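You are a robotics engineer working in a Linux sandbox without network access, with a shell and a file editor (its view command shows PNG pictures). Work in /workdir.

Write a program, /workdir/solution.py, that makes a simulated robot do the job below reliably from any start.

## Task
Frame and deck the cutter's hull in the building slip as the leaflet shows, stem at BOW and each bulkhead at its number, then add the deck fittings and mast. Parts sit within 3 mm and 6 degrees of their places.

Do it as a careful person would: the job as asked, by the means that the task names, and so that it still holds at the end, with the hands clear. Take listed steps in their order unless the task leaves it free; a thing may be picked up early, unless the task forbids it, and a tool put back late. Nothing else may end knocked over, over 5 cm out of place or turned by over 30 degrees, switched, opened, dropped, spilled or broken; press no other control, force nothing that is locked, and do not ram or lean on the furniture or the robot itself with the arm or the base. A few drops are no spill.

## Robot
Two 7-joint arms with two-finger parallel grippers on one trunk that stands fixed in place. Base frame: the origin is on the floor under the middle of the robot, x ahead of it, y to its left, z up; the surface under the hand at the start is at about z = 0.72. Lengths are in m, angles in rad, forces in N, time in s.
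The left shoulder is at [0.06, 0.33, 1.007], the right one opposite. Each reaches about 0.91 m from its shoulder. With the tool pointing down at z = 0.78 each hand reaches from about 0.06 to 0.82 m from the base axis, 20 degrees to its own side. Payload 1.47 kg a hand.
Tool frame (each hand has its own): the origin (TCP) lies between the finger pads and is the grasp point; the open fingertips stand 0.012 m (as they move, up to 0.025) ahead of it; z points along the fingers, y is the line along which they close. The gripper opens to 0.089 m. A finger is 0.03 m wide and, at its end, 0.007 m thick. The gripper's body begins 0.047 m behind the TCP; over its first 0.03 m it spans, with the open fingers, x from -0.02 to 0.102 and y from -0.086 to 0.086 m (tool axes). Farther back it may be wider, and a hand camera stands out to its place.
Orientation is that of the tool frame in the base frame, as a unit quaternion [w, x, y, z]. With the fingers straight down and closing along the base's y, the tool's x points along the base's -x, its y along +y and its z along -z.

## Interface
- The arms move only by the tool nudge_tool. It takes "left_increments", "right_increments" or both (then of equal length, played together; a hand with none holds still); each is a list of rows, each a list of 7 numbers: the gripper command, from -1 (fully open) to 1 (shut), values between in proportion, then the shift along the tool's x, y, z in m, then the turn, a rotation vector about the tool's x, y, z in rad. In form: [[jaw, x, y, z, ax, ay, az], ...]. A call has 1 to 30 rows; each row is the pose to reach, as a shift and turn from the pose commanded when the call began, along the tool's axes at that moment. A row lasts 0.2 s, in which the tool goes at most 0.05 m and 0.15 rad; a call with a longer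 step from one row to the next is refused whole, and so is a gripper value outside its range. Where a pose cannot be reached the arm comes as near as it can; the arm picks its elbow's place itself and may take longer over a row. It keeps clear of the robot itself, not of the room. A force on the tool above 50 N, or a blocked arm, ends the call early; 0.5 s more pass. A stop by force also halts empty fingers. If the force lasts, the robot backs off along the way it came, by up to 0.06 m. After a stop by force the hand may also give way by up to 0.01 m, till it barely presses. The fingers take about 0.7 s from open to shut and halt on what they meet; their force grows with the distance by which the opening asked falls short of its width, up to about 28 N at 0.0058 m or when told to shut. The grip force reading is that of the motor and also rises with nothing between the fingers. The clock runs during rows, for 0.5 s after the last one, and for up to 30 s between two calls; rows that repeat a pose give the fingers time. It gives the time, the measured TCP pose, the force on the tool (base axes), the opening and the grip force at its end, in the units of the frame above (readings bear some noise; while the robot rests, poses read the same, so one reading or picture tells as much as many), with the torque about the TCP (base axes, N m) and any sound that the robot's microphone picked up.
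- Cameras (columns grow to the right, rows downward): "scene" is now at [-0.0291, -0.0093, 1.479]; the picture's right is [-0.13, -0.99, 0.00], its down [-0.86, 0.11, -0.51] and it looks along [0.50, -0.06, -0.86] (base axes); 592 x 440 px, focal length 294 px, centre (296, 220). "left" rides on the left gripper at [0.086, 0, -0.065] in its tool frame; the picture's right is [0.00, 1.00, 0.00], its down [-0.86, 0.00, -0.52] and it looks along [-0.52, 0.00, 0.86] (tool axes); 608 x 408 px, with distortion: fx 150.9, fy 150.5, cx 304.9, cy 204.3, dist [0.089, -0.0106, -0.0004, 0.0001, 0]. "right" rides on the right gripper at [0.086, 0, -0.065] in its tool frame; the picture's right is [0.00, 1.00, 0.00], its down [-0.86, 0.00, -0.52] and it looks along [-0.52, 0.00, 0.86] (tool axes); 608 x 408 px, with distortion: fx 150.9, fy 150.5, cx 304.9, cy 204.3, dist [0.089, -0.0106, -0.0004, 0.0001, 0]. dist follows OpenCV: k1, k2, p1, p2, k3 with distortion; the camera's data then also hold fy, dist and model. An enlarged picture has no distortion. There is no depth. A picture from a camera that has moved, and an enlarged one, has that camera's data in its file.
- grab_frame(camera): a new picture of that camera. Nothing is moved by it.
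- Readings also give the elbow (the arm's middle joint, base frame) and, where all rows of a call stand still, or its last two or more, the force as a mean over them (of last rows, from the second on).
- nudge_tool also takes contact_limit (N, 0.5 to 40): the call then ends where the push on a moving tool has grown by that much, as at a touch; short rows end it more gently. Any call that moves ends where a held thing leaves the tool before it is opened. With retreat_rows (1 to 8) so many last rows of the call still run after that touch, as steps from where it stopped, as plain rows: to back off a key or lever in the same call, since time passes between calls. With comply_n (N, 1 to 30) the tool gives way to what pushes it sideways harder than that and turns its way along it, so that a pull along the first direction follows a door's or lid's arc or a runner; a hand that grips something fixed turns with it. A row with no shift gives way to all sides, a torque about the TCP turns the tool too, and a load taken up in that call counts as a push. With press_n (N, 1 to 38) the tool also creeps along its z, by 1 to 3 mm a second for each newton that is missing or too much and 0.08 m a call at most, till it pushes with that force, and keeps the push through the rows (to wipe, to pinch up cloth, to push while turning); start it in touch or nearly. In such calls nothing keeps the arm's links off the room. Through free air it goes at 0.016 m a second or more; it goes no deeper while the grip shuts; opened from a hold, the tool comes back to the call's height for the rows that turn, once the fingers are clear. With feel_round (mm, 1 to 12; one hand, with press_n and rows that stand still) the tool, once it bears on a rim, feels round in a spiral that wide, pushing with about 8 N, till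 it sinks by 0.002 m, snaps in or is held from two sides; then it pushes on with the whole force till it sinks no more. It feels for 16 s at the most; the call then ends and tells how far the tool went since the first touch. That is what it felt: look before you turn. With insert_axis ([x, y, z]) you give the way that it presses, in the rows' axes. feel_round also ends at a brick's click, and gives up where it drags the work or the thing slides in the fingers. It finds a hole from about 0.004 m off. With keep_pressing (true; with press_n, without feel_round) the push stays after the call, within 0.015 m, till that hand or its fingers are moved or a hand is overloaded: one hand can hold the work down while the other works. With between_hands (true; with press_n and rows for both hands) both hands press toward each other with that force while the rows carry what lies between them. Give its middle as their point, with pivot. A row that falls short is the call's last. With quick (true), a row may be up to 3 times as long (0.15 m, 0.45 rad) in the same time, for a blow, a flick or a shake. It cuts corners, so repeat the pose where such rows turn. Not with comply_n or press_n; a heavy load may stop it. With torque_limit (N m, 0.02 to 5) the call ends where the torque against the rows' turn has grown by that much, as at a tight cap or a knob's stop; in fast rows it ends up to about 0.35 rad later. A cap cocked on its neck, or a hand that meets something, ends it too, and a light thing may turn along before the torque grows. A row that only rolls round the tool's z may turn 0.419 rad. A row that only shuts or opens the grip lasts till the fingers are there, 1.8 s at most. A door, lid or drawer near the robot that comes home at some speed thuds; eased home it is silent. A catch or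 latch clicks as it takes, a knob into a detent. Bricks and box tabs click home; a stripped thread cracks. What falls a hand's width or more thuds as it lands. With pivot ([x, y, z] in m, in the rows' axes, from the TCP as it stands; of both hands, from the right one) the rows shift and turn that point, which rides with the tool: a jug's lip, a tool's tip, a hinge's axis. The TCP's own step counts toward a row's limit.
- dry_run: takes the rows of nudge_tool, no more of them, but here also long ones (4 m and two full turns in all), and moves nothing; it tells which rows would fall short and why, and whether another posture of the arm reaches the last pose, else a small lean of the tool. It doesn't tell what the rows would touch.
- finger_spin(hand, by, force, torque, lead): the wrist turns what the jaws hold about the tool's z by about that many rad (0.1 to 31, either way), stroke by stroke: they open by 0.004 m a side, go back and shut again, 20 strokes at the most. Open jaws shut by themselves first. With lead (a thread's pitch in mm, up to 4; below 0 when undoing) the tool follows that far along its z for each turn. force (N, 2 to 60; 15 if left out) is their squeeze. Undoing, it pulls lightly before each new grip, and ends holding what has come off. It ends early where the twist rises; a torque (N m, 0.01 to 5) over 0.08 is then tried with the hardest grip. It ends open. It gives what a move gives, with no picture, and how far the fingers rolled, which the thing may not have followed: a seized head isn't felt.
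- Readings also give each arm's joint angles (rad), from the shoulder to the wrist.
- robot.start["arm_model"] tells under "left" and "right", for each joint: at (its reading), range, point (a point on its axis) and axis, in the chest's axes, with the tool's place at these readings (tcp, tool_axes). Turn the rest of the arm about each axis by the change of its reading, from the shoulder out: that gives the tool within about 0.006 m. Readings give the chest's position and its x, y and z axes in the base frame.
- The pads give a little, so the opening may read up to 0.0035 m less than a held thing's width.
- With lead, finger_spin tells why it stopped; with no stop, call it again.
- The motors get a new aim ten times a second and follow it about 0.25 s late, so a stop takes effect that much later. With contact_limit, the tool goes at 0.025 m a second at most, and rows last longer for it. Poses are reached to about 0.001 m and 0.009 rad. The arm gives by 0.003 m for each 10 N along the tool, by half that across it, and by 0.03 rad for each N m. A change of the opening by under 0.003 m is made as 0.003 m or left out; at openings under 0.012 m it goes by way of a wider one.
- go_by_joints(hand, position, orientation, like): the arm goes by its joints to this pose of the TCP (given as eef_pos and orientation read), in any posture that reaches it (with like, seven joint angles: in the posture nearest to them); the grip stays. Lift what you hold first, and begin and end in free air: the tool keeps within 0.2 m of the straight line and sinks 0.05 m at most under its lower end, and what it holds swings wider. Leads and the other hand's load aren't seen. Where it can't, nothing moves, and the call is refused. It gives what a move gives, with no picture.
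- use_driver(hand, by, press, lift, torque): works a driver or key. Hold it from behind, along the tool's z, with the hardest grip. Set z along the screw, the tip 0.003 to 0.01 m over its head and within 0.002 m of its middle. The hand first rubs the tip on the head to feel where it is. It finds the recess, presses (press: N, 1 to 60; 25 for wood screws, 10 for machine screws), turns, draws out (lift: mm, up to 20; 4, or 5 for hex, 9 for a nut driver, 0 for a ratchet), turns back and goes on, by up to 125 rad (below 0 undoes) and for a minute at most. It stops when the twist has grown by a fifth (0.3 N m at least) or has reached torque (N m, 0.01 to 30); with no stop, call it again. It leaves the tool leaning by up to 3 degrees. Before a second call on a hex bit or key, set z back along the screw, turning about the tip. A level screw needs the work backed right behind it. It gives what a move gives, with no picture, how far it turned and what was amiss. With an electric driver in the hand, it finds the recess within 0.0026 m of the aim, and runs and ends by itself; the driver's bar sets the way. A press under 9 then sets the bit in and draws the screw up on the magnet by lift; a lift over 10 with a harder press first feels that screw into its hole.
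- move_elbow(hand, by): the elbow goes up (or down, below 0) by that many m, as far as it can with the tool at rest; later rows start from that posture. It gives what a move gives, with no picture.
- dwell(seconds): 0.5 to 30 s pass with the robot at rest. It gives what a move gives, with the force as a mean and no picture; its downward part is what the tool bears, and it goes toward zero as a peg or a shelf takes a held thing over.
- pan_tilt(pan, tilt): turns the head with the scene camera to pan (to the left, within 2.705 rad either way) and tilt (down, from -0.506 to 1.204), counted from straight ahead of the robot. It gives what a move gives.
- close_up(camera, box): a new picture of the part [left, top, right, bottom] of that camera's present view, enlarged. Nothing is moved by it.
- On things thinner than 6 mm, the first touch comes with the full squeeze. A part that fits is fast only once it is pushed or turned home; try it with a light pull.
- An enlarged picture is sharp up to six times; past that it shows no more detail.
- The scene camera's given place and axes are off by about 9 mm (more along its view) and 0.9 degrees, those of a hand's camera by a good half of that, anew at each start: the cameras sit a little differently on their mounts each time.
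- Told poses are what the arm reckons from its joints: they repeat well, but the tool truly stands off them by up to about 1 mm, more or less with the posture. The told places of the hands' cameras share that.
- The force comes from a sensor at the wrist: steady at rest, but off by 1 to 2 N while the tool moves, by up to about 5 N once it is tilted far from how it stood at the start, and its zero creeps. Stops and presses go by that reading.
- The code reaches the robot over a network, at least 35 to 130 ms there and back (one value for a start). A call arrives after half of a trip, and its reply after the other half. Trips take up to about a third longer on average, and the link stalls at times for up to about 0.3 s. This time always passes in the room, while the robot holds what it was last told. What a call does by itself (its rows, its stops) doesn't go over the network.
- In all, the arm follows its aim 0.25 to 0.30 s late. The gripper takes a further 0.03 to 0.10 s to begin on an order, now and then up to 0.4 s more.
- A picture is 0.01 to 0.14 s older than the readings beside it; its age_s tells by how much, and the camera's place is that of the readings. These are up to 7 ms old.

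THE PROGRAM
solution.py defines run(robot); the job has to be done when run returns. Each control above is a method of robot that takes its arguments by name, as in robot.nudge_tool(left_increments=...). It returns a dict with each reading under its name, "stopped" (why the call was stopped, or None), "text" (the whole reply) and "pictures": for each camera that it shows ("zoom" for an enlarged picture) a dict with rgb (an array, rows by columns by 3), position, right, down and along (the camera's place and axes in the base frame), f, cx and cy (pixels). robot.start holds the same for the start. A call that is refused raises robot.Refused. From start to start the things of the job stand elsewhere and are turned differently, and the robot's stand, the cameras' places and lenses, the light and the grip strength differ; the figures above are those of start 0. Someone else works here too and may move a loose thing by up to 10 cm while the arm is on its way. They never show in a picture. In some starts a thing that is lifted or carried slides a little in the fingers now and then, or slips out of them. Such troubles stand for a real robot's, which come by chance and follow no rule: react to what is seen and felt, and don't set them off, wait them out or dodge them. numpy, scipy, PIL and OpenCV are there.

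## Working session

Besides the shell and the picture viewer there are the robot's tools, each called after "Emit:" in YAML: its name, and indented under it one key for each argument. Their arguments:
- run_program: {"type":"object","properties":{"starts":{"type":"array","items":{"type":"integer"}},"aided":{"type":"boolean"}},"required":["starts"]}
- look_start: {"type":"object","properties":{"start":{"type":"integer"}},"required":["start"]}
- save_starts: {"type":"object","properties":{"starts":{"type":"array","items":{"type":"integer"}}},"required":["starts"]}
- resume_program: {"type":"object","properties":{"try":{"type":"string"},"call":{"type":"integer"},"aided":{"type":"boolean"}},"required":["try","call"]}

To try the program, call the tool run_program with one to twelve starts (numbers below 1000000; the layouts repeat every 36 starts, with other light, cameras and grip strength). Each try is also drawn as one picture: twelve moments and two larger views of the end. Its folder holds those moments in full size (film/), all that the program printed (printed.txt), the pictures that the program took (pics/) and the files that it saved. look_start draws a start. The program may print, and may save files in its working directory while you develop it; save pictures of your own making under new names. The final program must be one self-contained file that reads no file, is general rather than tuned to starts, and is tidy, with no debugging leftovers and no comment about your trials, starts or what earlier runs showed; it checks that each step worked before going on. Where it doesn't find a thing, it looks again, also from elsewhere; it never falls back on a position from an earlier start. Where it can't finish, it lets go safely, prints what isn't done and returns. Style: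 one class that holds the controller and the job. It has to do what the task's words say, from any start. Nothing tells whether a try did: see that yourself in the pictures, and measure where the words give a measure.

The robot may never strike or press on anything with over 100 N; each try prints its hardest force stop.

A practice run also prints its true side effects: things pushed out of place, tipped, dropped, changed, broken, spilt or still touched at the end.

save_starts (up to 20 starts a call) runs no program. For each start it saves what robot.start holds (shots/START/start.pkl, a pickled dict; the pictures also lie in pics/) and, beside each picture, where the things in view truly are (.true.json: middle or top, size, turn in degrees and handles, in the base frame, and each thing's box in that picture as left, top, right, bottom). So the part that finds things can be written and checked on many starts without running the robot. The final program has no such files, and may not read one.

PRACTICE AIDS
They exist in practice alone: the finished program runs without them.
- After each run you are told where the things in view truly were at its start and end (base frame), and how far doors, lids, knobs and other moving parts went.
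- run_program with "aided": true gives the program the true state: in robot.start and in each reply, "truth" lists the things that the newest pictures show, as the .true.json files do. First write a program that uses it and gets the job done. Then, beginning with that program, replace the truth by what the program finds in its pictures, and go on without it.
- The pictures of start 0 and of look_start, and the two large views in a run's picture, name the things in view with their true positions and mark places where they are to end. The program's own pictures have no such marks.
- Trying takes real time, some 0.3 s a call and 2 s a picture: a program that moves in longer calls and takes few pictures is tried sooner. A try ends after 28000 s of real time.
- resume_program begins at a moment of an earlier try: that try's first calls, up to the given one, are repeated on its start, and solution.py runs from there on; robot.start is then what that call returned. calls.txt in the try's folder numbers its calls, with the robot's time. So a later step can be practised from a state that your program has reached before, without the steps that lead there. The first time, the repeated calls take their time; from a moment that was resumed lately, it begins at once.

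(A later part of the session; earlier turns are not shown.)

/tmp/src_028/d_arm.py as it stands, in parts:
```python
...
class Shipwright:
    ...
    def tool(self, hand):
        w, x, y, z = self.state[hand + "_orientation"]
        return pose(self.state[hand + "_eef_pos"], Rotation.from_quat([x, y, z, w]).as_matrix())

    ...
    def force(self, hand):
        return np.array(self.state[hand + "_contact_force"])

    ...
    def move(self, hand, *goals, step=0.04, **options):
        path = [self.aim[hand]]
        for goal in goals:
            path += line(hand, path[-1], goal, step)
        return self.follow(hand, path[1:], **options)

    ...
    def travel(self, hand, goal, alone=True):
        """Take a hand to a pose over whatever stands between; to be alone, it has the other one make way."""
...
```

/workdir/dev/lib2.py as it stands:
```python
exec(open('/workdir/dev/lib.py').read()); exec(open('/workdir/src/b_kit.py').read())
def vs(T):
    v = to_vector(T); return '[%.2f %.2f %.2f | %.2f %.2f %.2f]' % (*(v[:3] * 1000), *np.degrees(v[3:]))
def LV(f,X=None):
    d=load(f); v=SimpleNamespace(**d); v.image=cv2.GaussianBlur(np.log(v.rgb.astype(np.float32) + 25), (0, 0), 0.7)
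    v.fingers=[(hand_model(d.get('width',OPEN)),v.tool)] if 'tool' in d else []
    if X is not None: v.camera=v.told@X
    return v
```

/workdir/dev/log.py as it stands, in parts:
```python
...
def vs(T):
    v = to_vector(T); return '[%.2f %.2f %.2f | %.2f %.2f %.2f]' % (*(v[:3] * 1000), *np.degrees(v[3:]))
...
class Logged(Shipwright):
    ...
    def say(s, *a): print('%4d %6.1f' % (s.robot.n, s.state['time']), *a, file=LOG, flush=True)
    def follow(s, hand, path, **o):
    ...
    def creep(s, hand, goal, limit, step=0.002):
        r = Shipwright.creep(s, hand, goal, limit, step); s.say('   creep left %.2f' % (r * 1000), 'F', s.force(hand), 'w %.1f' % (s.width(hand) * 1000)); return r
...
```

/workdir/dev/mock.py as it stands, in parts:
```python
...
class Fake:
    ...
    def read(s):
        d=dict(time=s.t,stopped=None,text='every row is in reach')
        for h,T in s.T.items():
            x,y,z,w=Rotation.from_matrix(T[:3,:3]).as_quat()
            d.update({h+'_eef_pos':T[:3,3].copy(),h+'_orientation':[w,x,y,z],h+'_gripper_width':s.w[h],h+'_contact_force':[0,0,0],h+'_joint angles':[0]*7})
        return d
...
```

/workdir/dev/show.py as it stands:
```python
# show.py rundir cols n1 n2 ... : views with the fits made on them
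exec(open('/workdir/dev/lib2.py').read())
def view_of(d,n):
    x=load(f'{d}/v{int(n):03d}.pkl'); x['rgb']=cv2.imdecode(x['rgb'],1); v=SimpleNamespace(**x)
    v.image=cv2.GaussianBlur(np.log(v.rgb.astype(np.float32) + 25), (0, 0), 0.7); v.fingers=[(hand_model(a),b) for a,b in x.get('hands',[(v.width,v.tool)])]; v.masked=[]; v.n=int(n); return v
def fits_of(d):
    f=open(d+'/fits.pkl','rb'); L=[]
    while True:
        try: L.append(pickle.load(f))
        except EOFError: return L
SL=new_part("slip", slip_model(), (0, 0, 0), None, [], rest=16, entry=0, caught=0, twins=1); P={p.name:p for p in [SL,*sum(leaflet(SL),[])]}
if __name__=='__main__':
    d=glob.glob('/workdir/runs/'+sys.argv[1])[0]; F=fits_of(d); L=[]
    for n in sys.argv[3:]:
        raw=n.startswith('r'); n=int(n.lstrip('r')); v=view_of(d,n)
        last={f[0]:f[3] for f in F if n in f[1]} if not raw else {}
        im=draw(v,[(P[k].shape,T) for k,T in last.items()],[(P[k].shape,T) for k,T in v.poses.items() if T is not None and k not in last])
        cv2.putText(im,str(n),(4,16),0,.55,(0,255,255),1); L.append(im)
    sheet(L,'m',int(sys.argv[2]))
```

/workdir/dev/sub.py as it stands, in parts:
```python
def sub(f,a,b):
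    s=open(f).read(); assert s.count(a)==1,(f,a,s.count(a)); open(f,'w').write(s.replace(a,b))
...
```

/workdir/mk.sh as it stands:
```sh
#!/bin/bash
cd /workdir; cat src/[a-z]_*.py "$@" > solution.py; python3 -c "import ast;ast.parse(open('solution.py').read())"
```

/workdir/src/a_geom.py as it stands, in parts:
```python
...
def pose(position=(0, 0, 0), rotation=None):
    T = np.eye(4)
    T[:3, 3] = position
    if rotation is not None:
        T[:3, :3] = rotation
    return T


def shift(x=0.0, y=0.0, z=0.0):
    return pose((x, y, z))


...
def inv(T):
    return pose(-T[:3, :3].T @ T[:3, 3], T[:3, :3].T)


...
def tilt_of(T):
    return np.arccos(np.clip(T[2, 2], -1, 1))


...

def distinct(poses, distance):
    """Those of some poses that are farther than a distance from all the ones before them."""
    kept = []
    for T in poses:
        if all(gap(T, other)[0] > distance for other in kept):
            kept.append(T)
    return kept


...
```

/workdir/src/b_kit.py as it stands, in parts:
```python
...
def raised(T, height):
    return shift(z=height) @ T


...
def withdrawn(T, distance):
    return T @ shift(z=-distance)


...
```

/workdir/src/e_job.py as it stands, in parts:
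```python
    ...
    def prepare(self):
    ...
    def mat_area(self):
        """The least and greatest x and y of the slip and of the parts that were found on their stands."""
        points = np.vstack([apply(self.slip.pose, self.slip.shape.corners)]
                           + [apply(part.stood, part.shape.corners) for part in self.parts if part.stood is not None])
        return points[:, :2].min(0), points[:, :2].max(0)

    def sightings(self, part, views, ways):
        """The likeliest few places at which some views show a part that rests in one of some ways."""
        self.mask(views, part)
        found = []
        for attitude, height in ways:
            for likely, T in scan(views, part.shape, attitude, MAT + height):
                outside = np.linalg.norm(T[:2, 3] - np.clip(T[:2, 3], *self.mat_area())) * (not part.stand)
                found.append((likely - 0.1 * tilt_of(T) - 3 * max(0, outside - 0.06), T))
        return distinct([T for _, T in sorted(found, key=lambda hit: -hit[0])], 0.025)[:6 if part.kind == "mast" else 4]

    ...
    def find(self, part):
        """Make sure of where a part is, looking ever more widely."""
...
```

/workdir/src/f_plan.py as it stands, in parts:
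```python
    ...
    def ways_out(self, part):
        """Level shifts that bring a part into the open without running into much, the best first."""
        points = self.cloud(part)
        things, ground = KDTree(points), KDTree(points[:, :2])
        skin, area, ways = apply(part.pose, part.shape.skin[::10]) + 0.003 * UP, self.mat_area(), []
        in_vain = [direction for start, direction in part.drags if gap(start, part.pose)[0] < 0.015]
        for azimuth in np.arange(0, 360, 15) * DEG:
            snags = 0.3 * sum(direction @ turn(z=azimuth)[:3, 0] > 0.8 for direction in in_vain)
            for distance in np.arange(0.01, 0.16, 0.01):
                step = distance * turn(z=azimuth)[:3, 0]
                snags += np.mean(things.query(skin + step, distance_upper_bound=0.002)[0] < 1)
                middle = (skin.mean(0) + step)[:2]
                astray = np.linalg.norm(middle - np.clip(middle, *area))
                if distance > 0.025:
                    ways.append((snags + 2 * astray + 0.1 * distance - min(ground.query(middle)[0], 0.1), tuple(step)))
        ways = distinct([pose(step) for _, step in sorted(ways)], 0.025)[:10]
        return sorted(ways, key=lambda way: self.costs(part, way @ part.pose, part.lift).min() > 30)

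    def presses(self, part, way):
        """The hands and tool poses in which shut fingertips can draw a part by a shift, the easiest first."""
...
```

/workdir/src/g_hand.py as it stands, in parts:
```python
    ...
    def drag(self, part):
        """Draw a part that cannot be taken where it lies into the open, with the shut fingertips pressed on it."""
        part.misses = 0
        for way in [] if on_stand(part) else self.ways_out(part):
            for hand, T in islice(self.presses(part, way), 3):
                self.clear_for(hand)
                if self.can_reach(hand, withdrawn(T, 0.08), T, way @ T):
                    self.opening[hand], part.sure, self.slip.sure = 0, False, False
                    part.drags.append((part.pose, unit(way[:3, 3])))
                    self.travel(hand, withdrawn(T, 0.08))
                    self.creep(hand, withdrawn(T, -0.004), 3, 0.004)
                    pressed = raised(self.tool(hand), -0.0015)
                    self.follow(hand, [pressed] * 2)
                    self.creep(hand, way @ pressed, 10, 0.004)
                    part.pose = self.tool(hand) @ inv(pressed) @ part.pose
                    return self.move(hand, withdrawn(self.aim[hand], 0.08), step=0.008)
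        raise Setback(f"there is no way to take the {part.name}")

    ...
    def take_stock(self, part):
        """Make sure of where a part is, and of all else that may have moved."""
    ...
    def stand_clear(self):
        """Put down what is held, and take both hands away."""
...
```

```bash
cd /workdir; cat dev/log.py | head -90; cat dev/e11.py; cat dev/t57.py; grep -n -E "aft deck|drag|Setback|DROP" runs/029_start1/log.txt | tail -60 | cut -c1-220
```

```text
# ---- development wrapper: logs and pictures
import pickle, time, traceback, sys
np.set_printoptions(suppress=True, linewidth=200, precision=4, legacy='1.25')
def vs(T):
    v = to_vector(T); return '[%.2f %.2f %.2f | %.2f %.2f %.2f]' % (*(v[:3] * 1000), *np.degrees(v[3:]))
LOG = open('log.txt', 'w')
class Spy:
    """counts calls"""
    def __init__(s, robot): s._r = robot; s.n = 0; s.start = robot.start; s.Refused = robot.Refused; s.truth = None
    def __getattr__(s, name):
        f = getattr(s._r, name)
        def g(**k):
            s.n += 1; r = s.last = f(**k)
            if r.get('truth'): s.truth = r['truth']
            return r
        return g
class Logged(Shipwright):
    npic = 0
    def say(s, *a): print('%4d %6.1f' % (s.robot.n, s.state['time']), *a, file=LOG, flush=True)
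    def follow(s, hand, path, **o):
        try:
            ok = Shipwright.follow(s, hand, path, **o)
        finally:
            st = s.state
            if st['stopped']: s.say('   STOP', hand, st['stopped'][:75], 'F', s.force(hand), 'w', s.width(hand))
            if 'sound' in st['text'] or 'thud' in st['text']: s.say('   TEXT', [l for l in st['text'].split('\n') if 'sound' in l or 'thud' in l])
        if not ok and not s.state['stopped']: s.say('   SHORT', hand, vs(inv(path[-1]) @ s.tool(hand)), vs(path[-1]), s.state[hand + '_joint angles'], [l for l in s.state['text'].split('\n') if 'row' in l or 'reach' in l])
        return ok
    def picture(s, hand, points, margin=0.006):
        v = Shipwright.picture(s, hand, points, margin); s.npic += 1; v.n = s.npic; v.hand = hand; v.width = s.width(hand); v.items = []
        d = {k: x for k, x in vars(v).items() if k not in ('image', 'fingers', 'maps', 'items', 'masked')}
        d['rgb'] = cv2.imencode('.jpg', v.rgb, [1, 97, cv2.IMWRITE_JPEG_SAMPLING_FACTOR, cv2.IMWRITE_JPEG_SAMPLING_FACTOR_444])[1]
        d['poses'] = {p.name: p.pose for p in [s.slip, *s.parts]}; d['mat'] = s.mat.get(hand); d['hands'] = [(s.width(h), s.tool(h)) for h in SHOULDERS]
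        pickle.dump(d, open('v%03d.pkl' % v.n, 'wb'))
        return v
    quiet = False
    def refit(s, part, views, doubt, guess=None, **more):
        g = part.pose if guess is None else guess
        f = Shipwright.refit(s, part, views, doubt, guess, **more)
        if not s.quiet:
            s.say('   fit', part.name, 'v%s' % [v.n for v in views], 'd', vs(inv(g) @ f.pose), 'sh %.2f/%.2f n %d' % (f.share, f.worst, f.count), 'sd', ' '.join('%.2f' % x for x in np.sqrt(np.diag(f.covariance)) / ([MM] * 3 + [DEG] * 3)))
            pickle.dump((part.name, [v.n for v in views], g, f.pose, doubt, more), FITS); FITS.flush()
        return f
    def sight_base(s, part, views, guess, doubt=None, pivot=None):
        f = Shipwright.sight_base(s, part, views, guess, doubt, pivot)
        s.say('   base', part.base.name, 'v%s' % [v.n for v in views], 'd', vs(inv(guess) @ f.pose), 'sh %.2f/%.2f n %d' % (f.share, f.worst, f.count), 'sd', ' '.join('%.2f' % x for x in np.sqrt(np.diag(f.covariance)) / ([MM] * 3 + [DEG] * 3)))
        pickle.dump((part.base.name, [v.n for v in views], guess, f.pose, doubt, {'base_of': part.name}), FITS); FITS.flush(); return f
    def hush(s, f, *a):
        q, s.quiet = s.quiet, True
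        try: return f(s, *a)
        finally: s.quiet = q
    def calibrate(s, hand): s.hush(Shipwright.calibrate, hand); s.say('calibrated', hand, vs(s.correction[hand]), vs(s.slip.pose))
    def recognise(s, part, views): s.hush(Shipwright.recognise, part, views)
    def settle_on(s, part, T): Shipwright.settle_on(s, part, T); s.say('found', part.name, vs(part.pose))
    def make_out(s, part, views, *a):
        t = time.process_time(); F = s.hush(Shipwright.make_out, part, views, *a); f = F[0]
        s.say('make_out', part.name, 'v%s' % [v.n for v in views], vs(f.pose), 'tilt %.0f sh %.2f/%.2f n %d col %.2f' % (np.degrees(tilt_of(f.pose)), f.share, f.worst, f.count, f.colouring), 'cpu %.0f' % (time.process_time() - t))
        pickle.dump((part.name, [v.n for v in views], None, f.pose, None, {}), FITS); FITS.flush(); return F
    def can_reach(s, hand, *goals):
        r = Shipwright.can_reach(s, hand, *goals)
        if not r: s.say('   cannot reach', hand, vs(goals[-1]), 'ease %.3f' % ease(hand, goals[-1]), s.robot.last['text'][:260].replace('\n', ' '))
        return r
    def plan(s, part):
        t = time.process_time(); r = Shipwright.plan(s, part); grips, berth = r
        if not grips: s.say('NOPLAN', part.name, vs(inv(s.slip.pose) @ part.pose)); return r
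        s.say('PLAN', part.name, *[h + ' ' + vs(o.pose) for h, o in grips], 'leans %.0f %.0f' % tuple(180 - np.degrees(tilt_of(T @ g[1].pose)) for T, g in ((part.pose, grips[0]), (part.base.pose @ berth, grips[-1]))), 'cpu %.1f' % (time.process_time() - t)); return r
    def drag(s, part):
        T = part.pose; t = time.process_time(); Shipwright.drag(s, part); s.say('DRAG', part.name, (part.pose - T)[:3, 3] * 1000, 'lean %.0f' % (180 - np.degrees(tilt_of(s.aim[s.busy]))), 'cpu %.0f' % (time.process_time() - t))
    def meet(s, hand, hold):
        Shipwright.meet(s, hand, hold); T = s.load.part.pose; s.say('MEET', vs(T), 'leans %.0f %.0f' % tuple(180 - np.degrees(tilt_of(T @ P)) for P in (inv(s.load.held), hold.pose)))
    def close_on(s, hand, width):
        r = Shipwright.close_on(s, hand, width); r or s.say('   missed', 'want %.1f got %.1f' % (width * 1000, s.width(hand) * 1000), 'F', s.force(hand)); return r
    def seize(s, part, hand, hold, *a):
        r = Shipwright.seize(s, part, hand, hold, *a); s.say('   seized', part.name, hand, 'w %.1f' % (r.width * 1000), 'F', s.force(hand)); return r
    def creep(s, hand, goal, limit, step=0.002):
        r = Shipwright.creep(s, hand, goal, limit, step); s.say('   creep left %.2f' % (r * 1000), 'F', s.force(hand), 'w %.1f' % (s.width(hand) * 1000)); return r
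    def check(s, part, hand, berth):
        Shipwright.check(s, part, hand, berth); s.say('CHECK', part.name, part.done, vs(inv(part.base.pose @ berth) @ part.pose))
    def follow_slip(s):
        T = s.slip.pose; t = time.process_time(); S = s.parts[0].stood; s.hush(Shipwright.follow_slip); s.say('BOARD', vs(inv(T) @ s.slip.pose), 'mat too' * (S is not s.parts[0].stood), 'v%d' % s.npic, 'cpu %.0f' % (time.process_time() - t))
    def review(s, part, views):
        was = [p for p in s.parts if p.sure]; s.hush(Shipwright.review, part, views); s.say('REVIEW unsure', [p.name for p in was if not p.sure])
    def true_up(s): s.say('===== true up'); s.dump(); Shipwright.true_up(s)
    def install(s, part):
        s.say('=====', part.name, *[np.round(s.state[h + '_joint angles'], 1) for h in SHOULDERS]); s.load or s.dump(); Shipwright.install(s, part)
    def dump(s):
        keys = ('pose', 'sure', 'done', 'haunts', 'stood')
        pickle.dump(dict(parts={p.name: {k: getattr(p, k) for k in keys} for p in [s.slip, *s.parts]}, **{k: getattr(s, k) for k in ('aim', 'opening', 'correction', 'mat', 'busy', 'parked')}), open('state%04d.pkl' % s.robot.n, 'wb'))
# practice only: let go of parts 1 to 5.5 s after the grip, as the natural slips do
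SHARE = 0.45
def main(w):
    import zlib
    rng = np.random.default_rng(zlib.crc32(w.lens['left']['rgb'].tobytes())); todo = {p.name for p in w.parts if rng.random() < SHARE}; plain = w.follow; out = []; due = {}
    def follow(hand, path, **o):
        L = w.load
        if L and L.hand == hand and L.part.name in todo:
            t = due.setdefault(L.part.name, w.state['time'] + rng.uniform(0.8, 5.5)); k = max(0, int((t - w.state['time']) / 0.2))
            if k < min(len(path), 27):
                todo.remove(L.part.name); P = (list(path) + [path[-1]] * 2)[:k + 2]
                rows = [[1.0 if i < k else 1 - 2 * min(L.width + 0.006, OPEN) / OPEN, *r] for i, r in enumerate(increments(w.aim[hand], P))]
                w.state = w.robot.nudge_tool(**{hand + '_increments': rows}); w.aim[hand] = w.tool(hand)
                w.say('DROP', L.part.name, '%d/%d' % (k, len(path)), vs(inv(w.slip.pose) @ w.tool(hand) @ L.held)); L.part.dropped = True
                return plain(hand, [w.aim[hand]] * 2)
        return plain(hand, path, **o)
    w.follow = follow
    w.prepare()
    for step in w.steps:
        for p in step:
            if p.base is w.slip or p.base.done:
                for _ in range(6):
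                    if not p.done: w.install(p)
                if not p.done:
                    out.append(p.name); w.say('LOST', p.name)
                    with suppress(Setback): w.load and w.set_down()
                    if not p.sure: p.pose, p.haunts = None, []
    with suppress(Setback): w.true_up()
    w.stand_clear(); NOTES[:] = ['drops %d lost %s' % (sum(hasattr(p, 'dropped') for p in w.parts), out)]
# t57.py run_start:part:k ... : best routes for the k-th 'found' pose of a part
exec(open('/workdir/dev/mock.py').read().split("if __name__")[0])
import re
def case(spec):
    run,name,k=spec.split(':'); d='/workdir/runs/'+run; name=name.replace('b','bulkhead ') if re.fullmatch(r'b\d',name) else name
    l=[l for l in open(d+'/log.txt') if ' found '+name in l][int(k)]; n=int(l.split()[0])
    s=Mock(max(x for x in glob.glob(d+'/state*.pkl') if int(x[-8:-4])<=n)); p=[q for q in s.parts if q.name.startswith(name)][0]
    v=np.array(re.search(r'\[(.*?)\]',l)[1].replace('|','').split(),float); p.pose=from_vector(np.r_[v[:3]*MM,v[3:]*DEG]); p.sure=True; p.haunts=[p.pose]
    return s,p
if __name__=='__main__':
  for spec in sys.argv[1:]:
    s,p=case(spec); t=time.time(); c=s.costs(p,p.pose,p.lift); print('==',spec,vs(p.pose),'holds',len(p.holds),'usable',(c.min(0)<30).sum(),'face',sum(h.width<.006 and x<30 for h,x in zip(p.holds,c.min(0))),'%.1fs'%(time.time()-t))
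    for grips,_ in islice(s.routes(p),2):
        h=grips[0][1]; T=p.pose@h.pose; a,f=way_in(T,h.opening,s.cloud(p)); print('   ',len(grips),grips[0][0],vs(h.pose),'w %.0f cost %.1f lean %.0f'%(h.width*1e3,h.cost,180-np.degrees(tilt_of(T))),a.__name__,'%.1f'%(f*1e3))
104: 350  755.3 !! Setback: the bulkhead 2 slipped from the fingers.
137: 454  957.8 DROP bulkhead 3 4/18 [-197.44 -103.81 171.49 | 0.01 0.44 63.13]
138: 455  959.1 !! Setback: the bulkhead 3 slipped from the fingers.
174: 567 1201.1 DROP bulkhead 4 10/12 [-338.39 5.93 100.12 | 0.05 0.56 89.88]
175: 568 1202.3 !! Setback: the bulkhead 4 slipped from the fingers.
188: 623 1332.8 !! Setback: the fingers did not close on the bulkhead 4.
200: 675 1460.0 !! Setback: the fingers did not close on the bulkhead 4.
213: 731 1594.0 !! Setback: the fingers did not close on the bulkhead 4.
236: 831 1844.7 !! Setback: the fingers did not close on the bulkhead 4.
285: 953 2052.3 !! Setback: the fingers did not get to the bulkhead 7.
299:1005 2161.7 !! Setback: the fingers did not get to the bulkhead 7.
313:1061 2281.1 !! Setback: the fingers did not close on the bulkhead 7.
326:1115 2410.1 !! Setback: the fingers did not close on the bulkhead 7.
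352:1209 2621.9 !! Setback: the fingers did not get to the bulkhead 7.
360:1239 2671.6 DROP bulkhead 8 11/12 [-336.73 -130.65 98.31 | 0.07 0.07 89.99]
361:1240 2672.9 !! Setback: the bulkhead 8 slipped from the fingers.
474:1493 3101.5 ===== aft deck [ 0.2  0.6  0.9  1.6 -0.3  0.9 -0.5] [-1.  -0.6  0.5  2.3  0.3  1.4 -0.7]
475:1498 3109.4 PLAN aft deck right [29.65 -32.90 20.43 | 0.00 180.00 0.00] leans 1 0 cpu 0.1
476:1504 3119.8    fit aft deck v[298, 299] d [0.60 -2.26 -1.68 | 0.16 0.35 -0.55] sh 0.90/0.87 n 658 sd 0.05 0.04 0.07 0.16 0.10 0.05
478:1508 3126.8    seized aft deck right w 33.1 F [-0.3 -0.6  0.2]
480:1510 3131.7 DROP aft deck 7/13 [-1.28 -51.33 119.53 | 0.17 -0.08 6.56]
481:1511 3133.1 !! Setback: the aft deck slipped from the fingers.
482:1511 3133.1 ===== aft deck [-0.8 -0.6  0.3  2.3  0.2  1.3 -0.6] [-0.4 -0.4  0.8  2.6  0.4  0.9 -1.5]
484:1532 3170.2 make_out aft deck v[303, 304, 305] [387.65 -213.77 747.43 | 6.20 -7.24 -83.04] tilt 9 sh 0.84/0.72 n 545 col 0.80 cpu 12
485:1541 3199.6 make_out aft deck v[306, 307, 308] [388.46 -213.86 740.38 | -130.86 116.07 -9.14] tilt 172 sh 0.84/0.74 n 822 col 0.85 cpu 16
486:1541 3199.6    fit aft deck v[306, 307, 308] d [-0.01 -0.01 -0.00 | -0.01 0.01 -0.02] sh 0.84/0.73 n 823 sd 0.05 0.07 0.10 0.14 0.12 0.08
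487:1541 3199.6 found aft deck [387.80 -213.82 745.34 | 5.28 -6.54 -82.99]
489:1541 3199.6 NOPLAN aft deck [58.65 -78.45 0.41 | 7.67 -0.71 8.47]
493:1549 3243.6 DRAG aft deck [-68.4275 121.4331  -0.3145] lean 15 cpu 4
494:1549 3243.6 ===== aft deck [-0.8 -0.5  0.3  2.3  0.2  1.3 -0.6] [-0.3 -0.9  1.3  2.8  1.   0.8  0.2]
496:1568 3275.2 make_out aft deck v[312, 313, 314] [387.04 -210.24 746.84 | 6.04 -6.65 -84.86] tilt 8 sh 0.88/0.84 n 512 col 0.78 cpu 8
497:1578 3301.3 make_out aft deck v[315, 316, 317] [387.45 -209.94 745.73 | 5.64 -6.57 -84.75] tilt 8 sh 0.86/0.71 n 798 col 0.85 cpu 13
498:1578 3301.3    fit aft deck v[315, 316, 317] d [-0.01 0.00 0.01 | 0.01 -0.01 0.01] sh 0.86/0.70 n 800 sd 0.06 0.06 0.10 0.15 0.12 0.08
499:1578 3301.3 found aft deck [387.45 -209.93 745.74 | 5.64 -6.59 -84.74]
501:1578 3301.3 NOPLAN aft deck [54.77 -78.91 0.82 | 7.89 -0.50 6.72]
507:1587 3335.9 DRAG aft deck [-11.5985 -12.4477   0.09  ] lean 15 cpu 4
508:1587 3335.9 ===== aft deck [-0.8 -0.5  0.3  2.3  0.2  1.3 -0.6] [-1.  -0.6  1.7  2.8  1.4  0.4 -0.6]
513:1612 3375.2 make_out aft deck v[321, 322, 323] [388.05 -205.93 747.38 | 6.24 -7.10 -85.23] tilt 9 sh 0.95/0.92 n 618 col 0.80 cpu 7
514:1621 3399.0 make_out aft deck v[324, 325, 326] [388.23 -205.24 745.96 | 5.82 -6.50 -85.24] tilt 8 sh 0.89/0.82 n 830 col 0.86 cpu 12
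515:1621 3399.0    fit aft deck v[324, 325, 326] d [-0.00 -0.00 0.02 | 0.03 -0.01 0.00] sh 0.89/0.81 n 830 sd 0.05 0.06 0.10 0.15 0.11 0.08
516:1621 3399.0 found aft deck [388.23 -205.23 745.98 | 5.84 -6.54 -85.24]
518:1621 3399.0 NOPLAN aft deck [50.05 -78.26 1.05 | 7.98 -0.34 6.21]
523:1628 3430.8 DRAG aft deck [  2.4388 -16.9357   1.7618] lean 15 cpu 3
524:1628 3430.8 ===== aft deck [-0.8 -0.5  0.3  2.3  0.2  1.3 -0.6] [ 0.2 -0.4  0.2  2.9 -0.   0.4  0.4]
526:1649 3465.1 make_out aft deck v[330, 331, 332] [389.74 -222.43 747.62 | 6.13 -7.22 -85.25] tilt 9 sh 0.93/0.90 n 569 col 0.81 cpu 7
527:1661 3492.3 make_out aft deck v[333, 334, 335] [389.97 -222.43 746.32 | 5.85 -6.72 -85.26] tilt 8 sh 0.88/0.72 n 791 col 0.86 cpu 11
528:1661 3492.3    fit aft deck v[333, 334, 335] d [0.00 0.00 0.00 | 0.00 0.02 -0.02] sh 0.88/0.72 n 791 sd 0.05 0.07 0.10 0.14 0.11 0.08
529:1661 3492.3 found aft deck [389.98 -222.44 746.33 | 5.87 -6.70 -85.27]
531:1661 3492.3 NOPLAN aft deck [67.20 -76.03 1.41 | 8.10 -0.42 6.18]
535:1670 3527.5 DRAG aft deck [ 9.9504 27.3497  3.051 ] lean 0 cpu 4
536:1670 3527.5 ===== aft deck [-0.8 -0.5  0.3  2.3  0.2  1.3 -0.6] [-0.1 -0.3  0.5  2.7  0.2  0.7  0.2]
538:1691 3561.9 make_out aft deck v[339, 340, 341] [399.35 -196.04 743.63 | -125.68 120.49 -9.72] tilt 171 sh 0.92/0.87 n 529 col 0.79 cpu 8
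539:1700 3586.5 make_out aft deck v[342, 343, 344] [398.68 -196.21 747.17 | 5.95 -6.47 -87.38] tilt 8 sh 0.88/0.73 n 799 col 0.84 cpu 13
540:1700 3586.5    fit aft deck v[342, 343, 344] d [-0.01 0.01 0.02 | 0.03 -0.01 0.00] sh 0.88/0.72 n 799 sd 0.06 0.06 0.10 0.15 0.12 0.08
541:1700 3586.5 found aft deck [398.68 -196.20 747.19 | 5.97 -6.50 -87.37]
543:1700 3586.5 NOPLAN aft deck [40.73 -68.07 2.27 | 7.99 -0.22 4.08]
547:1708 3625.8 DRAG aft deck [-65.  112.    0.4] lean 0 cpu 5
548:1708 3625.8 LOST aft deck
556:1739 3677.7 DROP fore deck 10/24 [221.03 25.79 209.65 | -0.04 -0.37 40.58]
557:1740 3679.2 !! Setback: the fore deck slipped from the fingers.
```

```bash
cd /workdir; sed -n 489,548p runs/029_start1/log.txt | grep -E "creep|STOP|DRAG" | cut -c1-200; for d in runs/029_start*; do echo $d $(grep -c DRAG $d/log.txt); done; python3 dev/show.py 029_start1 3 306 307 308 >/dev/null 2>&1; grep -h -B6 -A8 DRAG runs/029_start{2,4,6,7,10,11,14,34}/log.txt | grep -E "creep|DRAG|found|NOPLAN" | cut -c1-150 | head -70
```

```text
1545 3231.1    STOP right stopped in row 21 (right hand): the force on the tool changed by as much as F [-1.8 -0.7  0.4] w 0.0
1545 3231.1    creep left 2.97 F [-1.8 -0.7  0.4] w 0.0
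1548 3240.7    creep left 1.43 F [-1.2 -0.4 -1. ] w 0.0
1549 3243.6 DRAG aft deck [-68.4275 121.4331  -0.3145] lean 15 cpu 4
1582 3329.2    STOP right stopped in row 21 (right hand): the force on the tool changed by as much as F [-1.2 -0.3 -0.3] w 0.0
1582 3329.2    creep left 2.62 F [-1.2 -0.3 -0.3] w 0.0
1585 3333.6    creep left 23.04 F [-1.  -0.2 -1.1] w 0.0
1587 3335.9 DRAG aft deck [-11.5985 -12.4477   0.09  ] lean 15 cpu 4
1625 3425.0    STOP right stopped in row 21 (right hand): the force on the tool changed by as much as F [-2.1 -0.4  1.2] w 0.0
1625 3425.0    creep left 3.01 F [-2.1 -0.4  1.2] w 0.0
1627 3428.1    STOP right stopped in row 7 (right hand): the force on the tool changed by as much as  F [-3.7 -2.3  9.6] w 0.0
1627 3428.1    creep left 43.20 F [-3.7 -2.3  9.6] w 0.0
1628 3430.8 DRAG aft deck [  2.4388 -16.9357   1.7618] lean 15 cpu 3
1667 3521.3    STOP right stopped in row 22 (right hand): the force on the tool changed by as much as F [-2.1 -0.4  0. ] w 0.0
1667 3521.3    creep left 4.09 F [-2.1 -0.4  0. ] w 0.0
1669 3524.6    creep left 3.84 F [-2.5 -4.2  7.5] w 0.0
1670 3527.5 DRAG aft deck [ 9.9504 27.3497  3.051 ] lean 0 cpu 4
1704 3614.1    STOP right stopped in row 22 (right hand): the force on the tool changed by as much as F [-1.1 -0.3 -0.2] w 0.0
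1704 3614.1    creep left 4.28 F [-1.1 -0.3 -0.2] w 0.0
1707 3623.1    creep left 0.71 F [-0.5 -0.3 -1.4] w 0.0
1708 3625.8 DRAG aft deck [-65.  112.    0.4] lean 0 cpu 5
runs/029_start1 7
runs/029_start10 2
runs/029_start11 3
runs/029_start13 1
runs/029_start14 0
runs/029_start16 2
runs/029_start2 0
runs/029_start33 3
runs/029_start34 0
runs/029_start4 0
runs/029_start6 0
runs/029_start7 0
1664 3468.1 NOPLAN transom [-69.05 -80.45 -13.21 | 85.30 88.84 -54.36]
1668 3495.0    creep left 4.25 F [ 0.  -0.7  1.2] w 0.0
1670 3497.4    creep left 118.61 F [-0.9  0.   2.1] w 0.0
1671 3500.2 DRAG transom [0.3281 1.2601 1.4145] lean 15 cpu 5
1700 3555.3 found transom [351.23 -70.65 731.51 | 150.69 2.35 -96.61]
1700 3555.3 NOPLAN transom [-70.02 -81.09 -13.41 | 87.36 86.78 -55.99]
1704 3586.9    creep left 5.47 F [ 0.  -1.   0.5] w 0.0
1708 3598.4    creep left 15.40 F [ 0.7 -0.6 -0.3] w 0.0
1710 3600.7 DRAG transom [   0.0989 -135.053     0.0566] lean 15 cpu 7
 191  436.8 found keel [599.36 -93.95 748.33 | -80.17 83.31 -64.06]
 195  459.9 NOPLAN keel [1.61 99.76 3.03 | -106.20 1.96 -3.48]
 201  481.8    creep left 3.48 F [ 0.8 -0.3  0.1] w 0.0
 203  485.9    creep left 4.26 F [ 2.9 -2.   4. ] w 0.0
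 204  488.7 DRAG keel [-8.7948 36.0903  2.871 ] lean 0 cpu 6
 237  554.7 found keel [596.66 -74.69 750.12 | -82.61 82.81 -61.25]
 257  616.1 found transom [564.76 143.05 783.15 | -0.11 -0.19 -90.41]
 260  638.6 NOPLAN keel [-17.98 96.19 4.80 | -106.94 -0.35 -2.14]
 264  659.0    creep left 3.06 F [0.4 0.2 0. ] w 0.0
 266  666.3    creep left 1.51 F [ 0.1 -1.4  2.7] w 0.0
 267  669.0 DRAG keel [ -1.3467 110.1499   0.6798] lean 0 cpu 7
 296  733.3 found keel [596.97 31.80 747.22 | -81.26 79.51 -62.99]
 299  755.6 NOPLAN keel [-124.13 97.17 1.91 | -104.87 -1.23 -1.46]
 304  777.5    creep left 3.25 F [ 0.  -0.1  0.1] w 0.0
 306  780.9    creep left 3.99 F [0.5 0.7 6.5] w 0.0
 307  783.5 DRAG keel [-14.7557  26.4384   3.5615] lean 0 cpu 7
 337  849.2 found keel [593.04 39.23 745.46 | -75.89 72.34 -67.79]
```

View /workdir/pics/m.png

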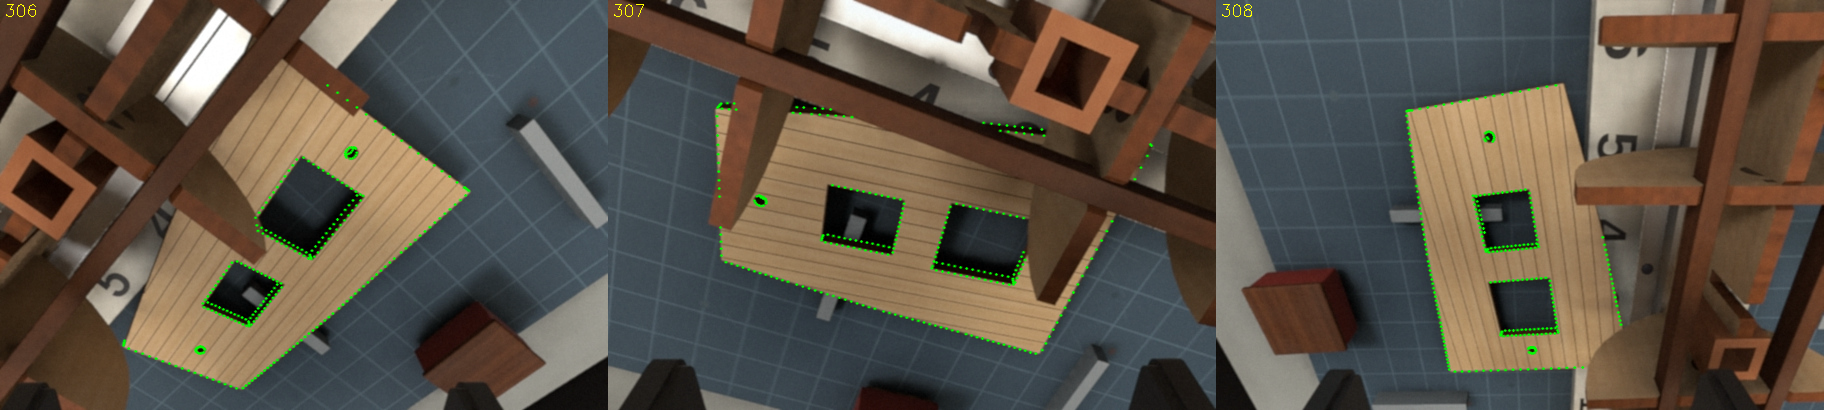

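```bash
cd /workdir; sed -n 90,130p dev/log.py; cat > dev/e12.py <<'EOF'
# practice only: how a held press behaves while sliding
def main(w):
    h = 'right'; w.prepare()
    p = [q for q in w.parts if q.name == 'grating'][0]
    for opts in (dict(press_n=5, contact_limit=10), dict(press_n=5), dict(press_n=5, comply_n=10)):
        w.take_stock(p); way = shift(x=0.05 * np.sign(0.42 - p.pose[0, 3]))
        way = w.ways_out(p)[0]; h, T = next(w.presses(p, way)); w.say('way', way[:3, 3], vs(T))
        w.opening[h] = 0; w.travel(h, withdrawn(T, 0.08)); w.creep(h, withdrawn(T, -0.004), 3, 0.004)
        P = w.tool(h); T0 = p.pose
        try:
            w.follow(h, [w.aim[h]] * 5, press_n=5); w.say('pressed', vs(inv(P) @ w.tool(h)), w.force(h), w.state['text'][:300]); P = w.aim[h] = w.tool(h)
            r = w.move(h, way @ P, step=0.005, **opts); w.say('moved', opts, r, (w.tool(h) - P)[:3, 3], w.force(h), w.state['text'][:400])
        except w.robot.Refused as e: w.say('refused', opts, e)
        p.pose = w.tool(h) @ inv(P) @ p.pose; w.aim[h] = w.tool(h); w.move(h, withdrawn(w.aim[h], 0.08), step=0.008); p.sure = False
        w.find(p); w.say('went', (p.pose - T0)[:3, 3])
    w.stand_clear()
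EOF
./mk.sh dev/log.py dev/e12.py
```

```text
        pickle.dump(dict(parts={p.name: {k: getattr(p, k) for k in keys} for p in [s.slip, *s.parts]}, **{k: getattr(s, k) for k in ('aim', 'opening', 'correction', 'mat', 'busy', 'parked')}), open('state%04d.pkl' % s.robot.n, 'wb'))
    def restore(s, file):
        d = pickle.load(open(file, 'rb'))
        for p in [s.slip, *s.parts]: vars(p).update(d['parts'][p.name])
        del d['parts']; vars(s).update(d)
NOTES = []
FITS = open('fits.pkl', 'wb')
_print = print
def run(robot):
    global print
    w = Logged(Spy(robot))
    def print(*a, **k):
        if 'file' in k: return _print(*a, **k)
        w.say('!!', *a); NOTES.append(' '.join(map(str, a)))
    try: main(w)
    except Setback as e: print('GAVE UP', e)
    except Exception: print(traceback.format_exc()[-500:])
    _print(' '.join(NOTES)[-600:]); _print('done', sum(p.done for p in w.parts), 'calls', w.robot.n, 'time', w.state['time'], 'cpu', round(time.process_time()))
def main(w): w.build()
def restore_text(s, text):
    import base64, zlib
    d = pickle.loads(zlib.decompress(base64.b64decode(text)))
    for p in [s.slip, *s.parts]: vars(p).update(d['parts'][p.name])
    del d['parts']; vars(s).update(d)
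Logged.restore_text = restore_text
```

Emit:
run_program:
  starts: [0]
  aided: true

```text
start 0: the program ran to its end; ended at 683 s after 243 calls; force stops 0; side effects: none; picture: runs/030_start0/film.png
truly, at the start (base frame, m): false keel middle [0.548, -0.105, 0.77], turned -90.0 degrees; bulkhead middle [0.388, 0.245, 0.756], turned 0.0 degrees; bulkhead middle [0.524, 0.245, 0.756], turned 0.0 degrees; bulkhead middle [0.286, 0.245, 0.756], turned 0.0 degrees; bulkhead middle [0.456, 0.245, 0.756], turned 0.0 degrees; bulkhead middle [0.558, 0.245, 0.756], turned 0.0 degrees; bulkhead middle [0.354, 0.245, 0.756], turned 0.0 degrees; bulkhead middle [0.49, 0.245, 0.756], turned 0.0 degrees; bulkhead middle [0.32, 0.245, 0.756], turned 0.0 degrees; bulkhead middle [0.422, 0.245, 0.756], turned 0.0 degrees; transom middle [0.515, 0.143, 0.756], turned -90.0 degrees; deck stringer middle [0.358, -0.032, 0.742], turned -90.0 degrees; deck stringer middle [0.32, -0.032, 0.742], turned -90.0 degrees; aft deck middle [0.307, -0.303, 0.743], turned -90.0 degrees; fore deck middle [0.462, -0.462, 0.743], turned 0.0 degrees; skylight middle [0.227, 0.038, 0.736], turned 18.0 degrees
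truly, at the end (base frame, m): false keel middle [0.548, -0.105, 0.77], turned -90.0 degrees; bulkhead middle [0.388, 0.245, 0.756], turned 0.0 degrees; bulkhead middle [0.524, 0.245, 0.756], turned 0.0 degrees; bulkhead middle [0.286, 0.245, 0.756], turned 0.0 degrees; bulkhead middle [0.456, 0.245, 0.756], turned 0.0 degrees; bulkhead middle [0.558, 0.245, 0.756], turned 0.0 degrees; bulkhead middle [0.354, 0.245, 0.756], turned 0.0 degrees; bulkhead middle [0.49, 0.245, 0.756], turned 0.0 degrees; bulkhead middle [0.32, 0.245, 0.756], turned 0.0 degrees; bulkhead middle [0.422, 0.245, 0.756], turned 0.0 degrees; transom middle [0.515, 0.143, 0.756], turned -90.0 degrees; deck stringer middle [0.358, -0.032, 0.742], turned -90.0 degrees; deck stringer middle [0.32, -0.032, 0.742], turned -90.0 degrees; aft deck middle [0.307, -0.303, 0.743], turned -90.0 degrees; fore deck middle [0.462, -0.462, 0.743], turned 0.0 degrees; skylight middle [0.227, 0.038, 0.736], turned 18.0 degrees

done 0 calls 243 time 682.9 cpu 339
```

```bash
cd /workdir; grep -A200 -m1 " way " runs/030_start0/log.txt | grep -v -E "fit|make_out" | cut -c1-520
```

```text
 158  364.2 way [0.03 0.   0.  ] [237.35 -415.86 771.62 | -168.77 45.22 22.22]
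 165  410.1    STOP right stopped in row 21 (right hand): the force on the tool changed by as much as F [-0.4 -0.7  0.8] w 0.0
 165  410.1    creep left 5.00 F [-0.4 -0.7  0.8] w 0.0
 166  411.7 pressed [0.18 0.04 0.16 | 0.06 0.22 -0.01] [ 0.5 -0.1  3.5] time: 411.7
left_eef_pos: [0.3596, 0.4619, 1.0307]
left_orientation: [0.001, 1.0, 0.001, -0.001]
left_contact_force: [0.1, -0.1, 0.0]
left_mean force: [0.12, 0.1, -0.03]
left_wrist_torque: [0.02, 0.02, 0.01]
left_gripper_width: 0.0887
left_finger_force: 0.0
left_joint angles: [1.323, -1.433, -0.826,
 167  413.1    STOP right stopped in row 4 (right hand): the force on the tool changed by as much as  F [ 0.1 -0.8 -0.7] w 0.0
 167  413.1 moved {'press_n': 5, 'contact_limit': 10} False [ 0.0082 -0.0005  0.0005] [ 0.1 -0.8 -0.7] time: 413.1
left_eef_pos: [0.3597, 0.4617, 1.0307]
left_orientation: [0.001, 1.0, 0.002, -0.001]
left_contact_force: [-0.1, 0.0, 0.1]
left_wrist_torque: [0.0, -0.02, 0.0]
left_gripper_width: 0.0887
left_finger_force: 0.1
left_joint angles: [1.321, -1.433, -0.826, 2.218, -0.951, 2.04, 0.609]
left_elbow: [0.027, 0.6162, 1.0819]
right_eef_pos: [0.2462, -0.4166, 0.7728]
right_orientation: [-0.034, 0.9
 187  461.6 found grating [247.69 -419.07 734.32 | -0.23 -0.34 -100.42]
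 187  461.6 REVIEW unsure []
 187  461.6 went [ 0.0057 -0.0005  0.0005]
 187  461.6 way [-0.  -0.1  0. ] [243.04 -416.31 772.13 | -168.77 45.22 22.22]
 190  501.2    STOP right stopped in row 22 (right hand): the force on the tool changed by as much as F [ 0.2 -0.9 -0.4] w 0.0
 190  501.2    creep left 4.91 F [ 0.2 -0.9 -0.4] w 0.0
 191  502.8 pressed [0.32 -0.01 0.33 | 0.03 0.11 -0.00] [-0.9 -0.7  4.3] time: 502.8
left_eef_pos: [0.3595, 0.4619, 1.0307]
left_orientation: [0.002, 1.0, 0.001, -0.001]
left_contact_force: [0.1, 0.1, 0.0]
left_mean force: [0.16, 0.04, 0.06]
left_wrist_torque: [-0.01, 0.03, 0.0]
left_gripper_width: 0.0887
left_finger_force: 0.0
left_joint angles: [1.321, -1.433, -0.826, 
 193  509.0    SHORT right [1.16 0.46 16.57 | 0.05 0.10 0.14] [242.90 -516.60 772.70 | -168.76 45.10 22.37] [-1.831, -0.054, 1.084, 2.777, -0.019, 0.648, -0.213] []
 193  509.0 moved {'press_n': 5} False [-0.003  -0.0988 -0.0163] [0.1 0.5 7.6] time: 509.0
left_eef_pos: [0.3595, 0.4619, 1.0307]
left_orientation: [0.002, 1.0, 0.001, -0.001]
left_contact_force: [0.0, 0.1, 0.3]
left_mean force: [0.02, 0.17, -0.02]
left_wrist_torque: [0.0, 0.02, 0.0]
left_gripper_width: 0.0887
left_finger_force: 0.0
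left_joint angles: [1.321, -1.431, -0.826, 2.218, -0.951, 2.039, 0.609]
left_elbow: [0.027, 0.616, 1.0831]
right_eef_pos: [0.2399, -0.5154, 0.75
 214  557.7 found grating [247.31 -436.62 734.15 | -0.23 -0.18 -101.46]
 214  557.7 REVIEW unsure []
 214  557.7 went [-0.0004 -0.0176 -0.0002]
 214  557.7 way [-0.   -0.09  0.  ] [247.26 -436.53 769.67 | 173.87 -46.59 -0.00]
 217  596.7    STOP right stopped in row 21 (right hand): the force on the tool changed by as much as F [ 0.1 -0.4  0.7] w 0.0
 217  596.7    creep left 4.13 F [ 0.1 -0.4  0.7] w 0.0
 218  598.4 pressed [-0.04 0.14 0.20 | 0.03 0.11 -0.11] [0.6 0.8 5.4] time: 598.4
left_eef_pos: [0.3596, 0.4619, 1.0307]
left_orientation: [0.002, 1.0, 0.001, -0.001]
left_contact_force: [-0.2, -0.1, 0.0]
left_mean force: [-0.02, -0.15, 0.14]
left_wrist_torque: [0.03, -0.03, 0.0]
left_gripper_width: 0.0887
left_finger_force: 0.0
left_joint angles: [1.319, -1.431, -0.8
 219  602.7 moved {'press_n': 5, 'comply_n': 10} True [-0.0008 -0.0897  0.0003] [0.1 0.1 3.5] time: 602.7
left_eef_pos: [0.3595, 0.4619, 1.0308]
left_orientation: [0.002, 1.0, 0.001, -0.001]
left_contact_force: [-0.2, 0.0, 0.1]
left_wrist_torque: [0.0, -0.01, 0.0]
left_gripper_width: 0.0887
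left_finger_force: 0.1
left_joint angles: [1.319, -1.431, -0.826, 2.22, -0.951, 2.039, 0.607]
left_elbow: [0.026, 0.616, 1.0829]
right_eef_pos: [0.2471, -0.5268, 0.7698]
right_orientation: [0.0, 0.966, 
 241  653.6 found grating [248.65 -499.96 734.26 | -0.02 -0.20 -101.24]
 241  653.6 REVIEW unsure []
 241  653.6 went [ 0.0013 -0.0633  0.0001]
```

```bash
cd /workdir; grep -n -E "^ *(165|166|167|168|193|219)[ :]" runs/030_start0/calls.txt | cut -c1-400; ls runs/030_start0 | head -20; python3 dev/show.py 030_start0 3 $(grep -m1 -A60 " way " runs/030_start0/log.txt | grep "fit grating" | head -1 | sed 's/.*v\[\([0-9, ]*\)\].*/\1/; s/,//g')
```

```text
165:165 410.1 s nudge_tool
166:166 411.7 s nudge_tool
167:167 413.1 s nudge_tool
168:168 415.9 s nudge_tool
193:193 509.0 s nudge_tool
219:219 602.7 s nudge_tool
calls.txt
film
film.png
fits.pkl
log.txt
pics
printed.txt
solution.py
v001.pkl
v002.pkl
v003.pkl
v004.pkl
v005.pkl
v006.pkl
v007.pkl
v008.pkl
v009.pkl
v010.pkl
v011.pkl
v012.pkl
```

View /workdir/pics/m.png

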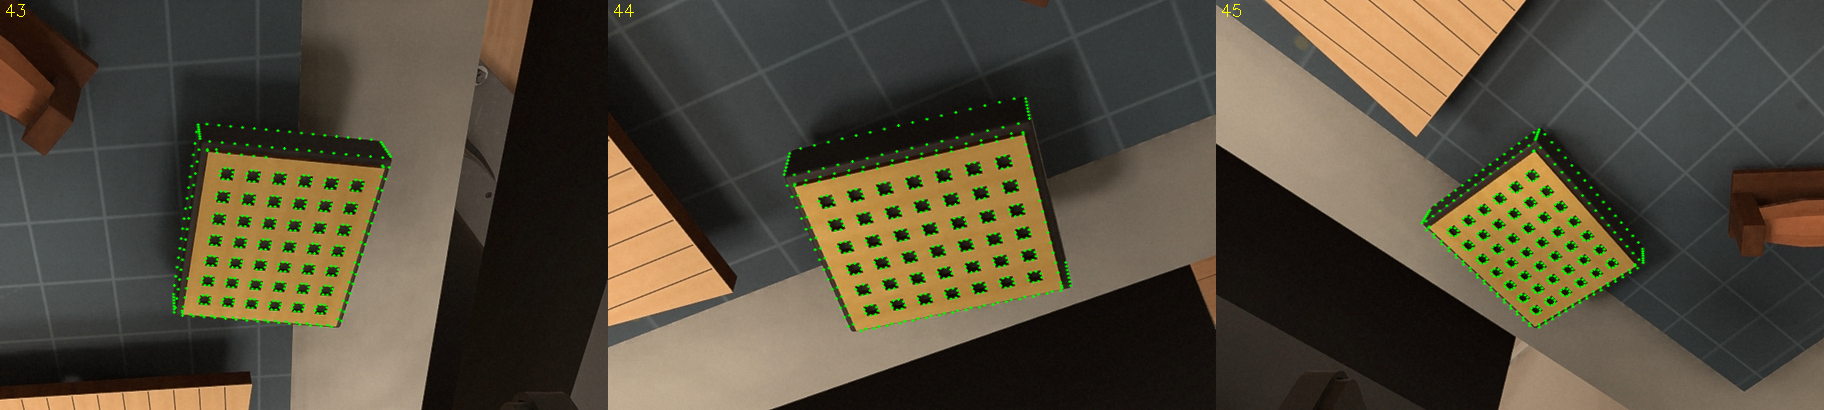

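```bash
cd /workdir; cat > /tmp/ed5.py <<'EOF'
exec(open('/workdir/dev/sub.py').read())
sub(G, """                    pressed = raised(self.tool(hand), -0.0015)
                    self.follow(hand, [pressed] * 2)
                    self.creep(hand, way @ pressed, 10, 0.004)
                    part.pose = self.tool(hand) @ inv(pressed) @ part.pose
""", """                    self.follow(hand, [self.aim[hand]] * 5, press_n=5)
                    pressed = self.aim[hand] = self.tool(hand)
                    self.move(hand, way @ pressed, step=0.005, press_n=5, comply_n=10)
                    self.aim[hand] = self.tool(hand)
                    part.pose = shift(*(self.aim[hand] - pressed)[:2, 3]) @ part.pose
""")
sub(F, """                middle = (skin.mean(0) + step)[:2]
                astray = np.linalg.norm(middle - np.clip(middle, *area))
                if distance > 0.025:
                    ways.append((snags + 2 * astray + 0.1 * distance - min(ground.query(middle)[0], 0.1), tuple(step)))
""", """                middle = skin.mean(0) + step
                if distance > 0.025 and outside(middle, area) <= max(0.02, outside(skin.mean(0), area)):
                    openness = min(ground.query(middle[:2])[0], 0.1)
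                    ways.append((snags + 2 * outside(middle, area) + 0.1 * distance - openness, tuple(step)))
""")
sub(E, """                outside = np.linalg.norm(T[:2, 3] - np.clip(T[:2, 3], *self.mat_area())) * (not part.stand)
                found.append((likely - 0.1 * tilt_of(T) - 3 * max(0, outside - 0.06), T))
""", """                astray = outside(T[:3, 3], self.mat_area()) * (not part.stand)
                found.append((likely - 0.1 * tilt_of(T) - 3 * max(0, astray - 0.06), T))
""")
sub(A, """def distinct(poses, distance):""", """def outside(point, area):
    \"\"\"How far a point is outside an area, given by its least and greatest x and y.\"\"\"
    return np.linalg.norm(point[:2] - np.clip(point[:2], *area))


def distinct(poses, distance):""")
EOF
cat dev/sub.py; python3 /tmp/ed5.py; grep -n "outside" src/*.py; ./mk.sh; python3 dev/lint.py
```

```text
def sub(f,a,b):
    s=open(f).read(); assert s.count(a)==1,(f,a,s.count(a)); open(f,'w').write(s.replace(a,b))
def cut(f,a,b,new):
    s=open(f).read(); assert s.count(a)==1,(f,a,s.count(a)); i=s.index(a); j=s.index(b,i+1) if b else len(s); open(f,'w').write(s[:i]+new+s[j:])
A,B,V,C,D,E,F,G=['/workdir/src/'+n+'.py' for n in 'a_geom b_kit c_vision c_with_scan d_arm e_job f_plan g_hand'.split()]; L='/workdir/dev/log.py'
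src/a_geom.py:92:def outside(point, area):
src/a_geom.py:93:    """How far a point is outside an area, given by its least and greatest x and y."""
src/e_job.py:125:                astray = outside(T[:3, 3], self.mat_area()) * (not part.stand)
src/f_plan.py:93:                if distance > 0.025 and outside(middle, area) <= max(0.02, outside(skin.mean(0), area)):
src/f_plan.py:95:                    ways.append((snags + 2 * outside(middle, area) + 0.1 * distance - openness, tuple(step)))
unused globals []
unused methods []
unknown self attrs []
long lines []
```

```bash
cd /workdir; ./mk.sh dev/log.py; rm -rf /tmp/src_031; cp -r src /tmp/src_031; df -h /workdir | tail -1
```

```text
/dev/vda        252G   11G   71G  14% /
```

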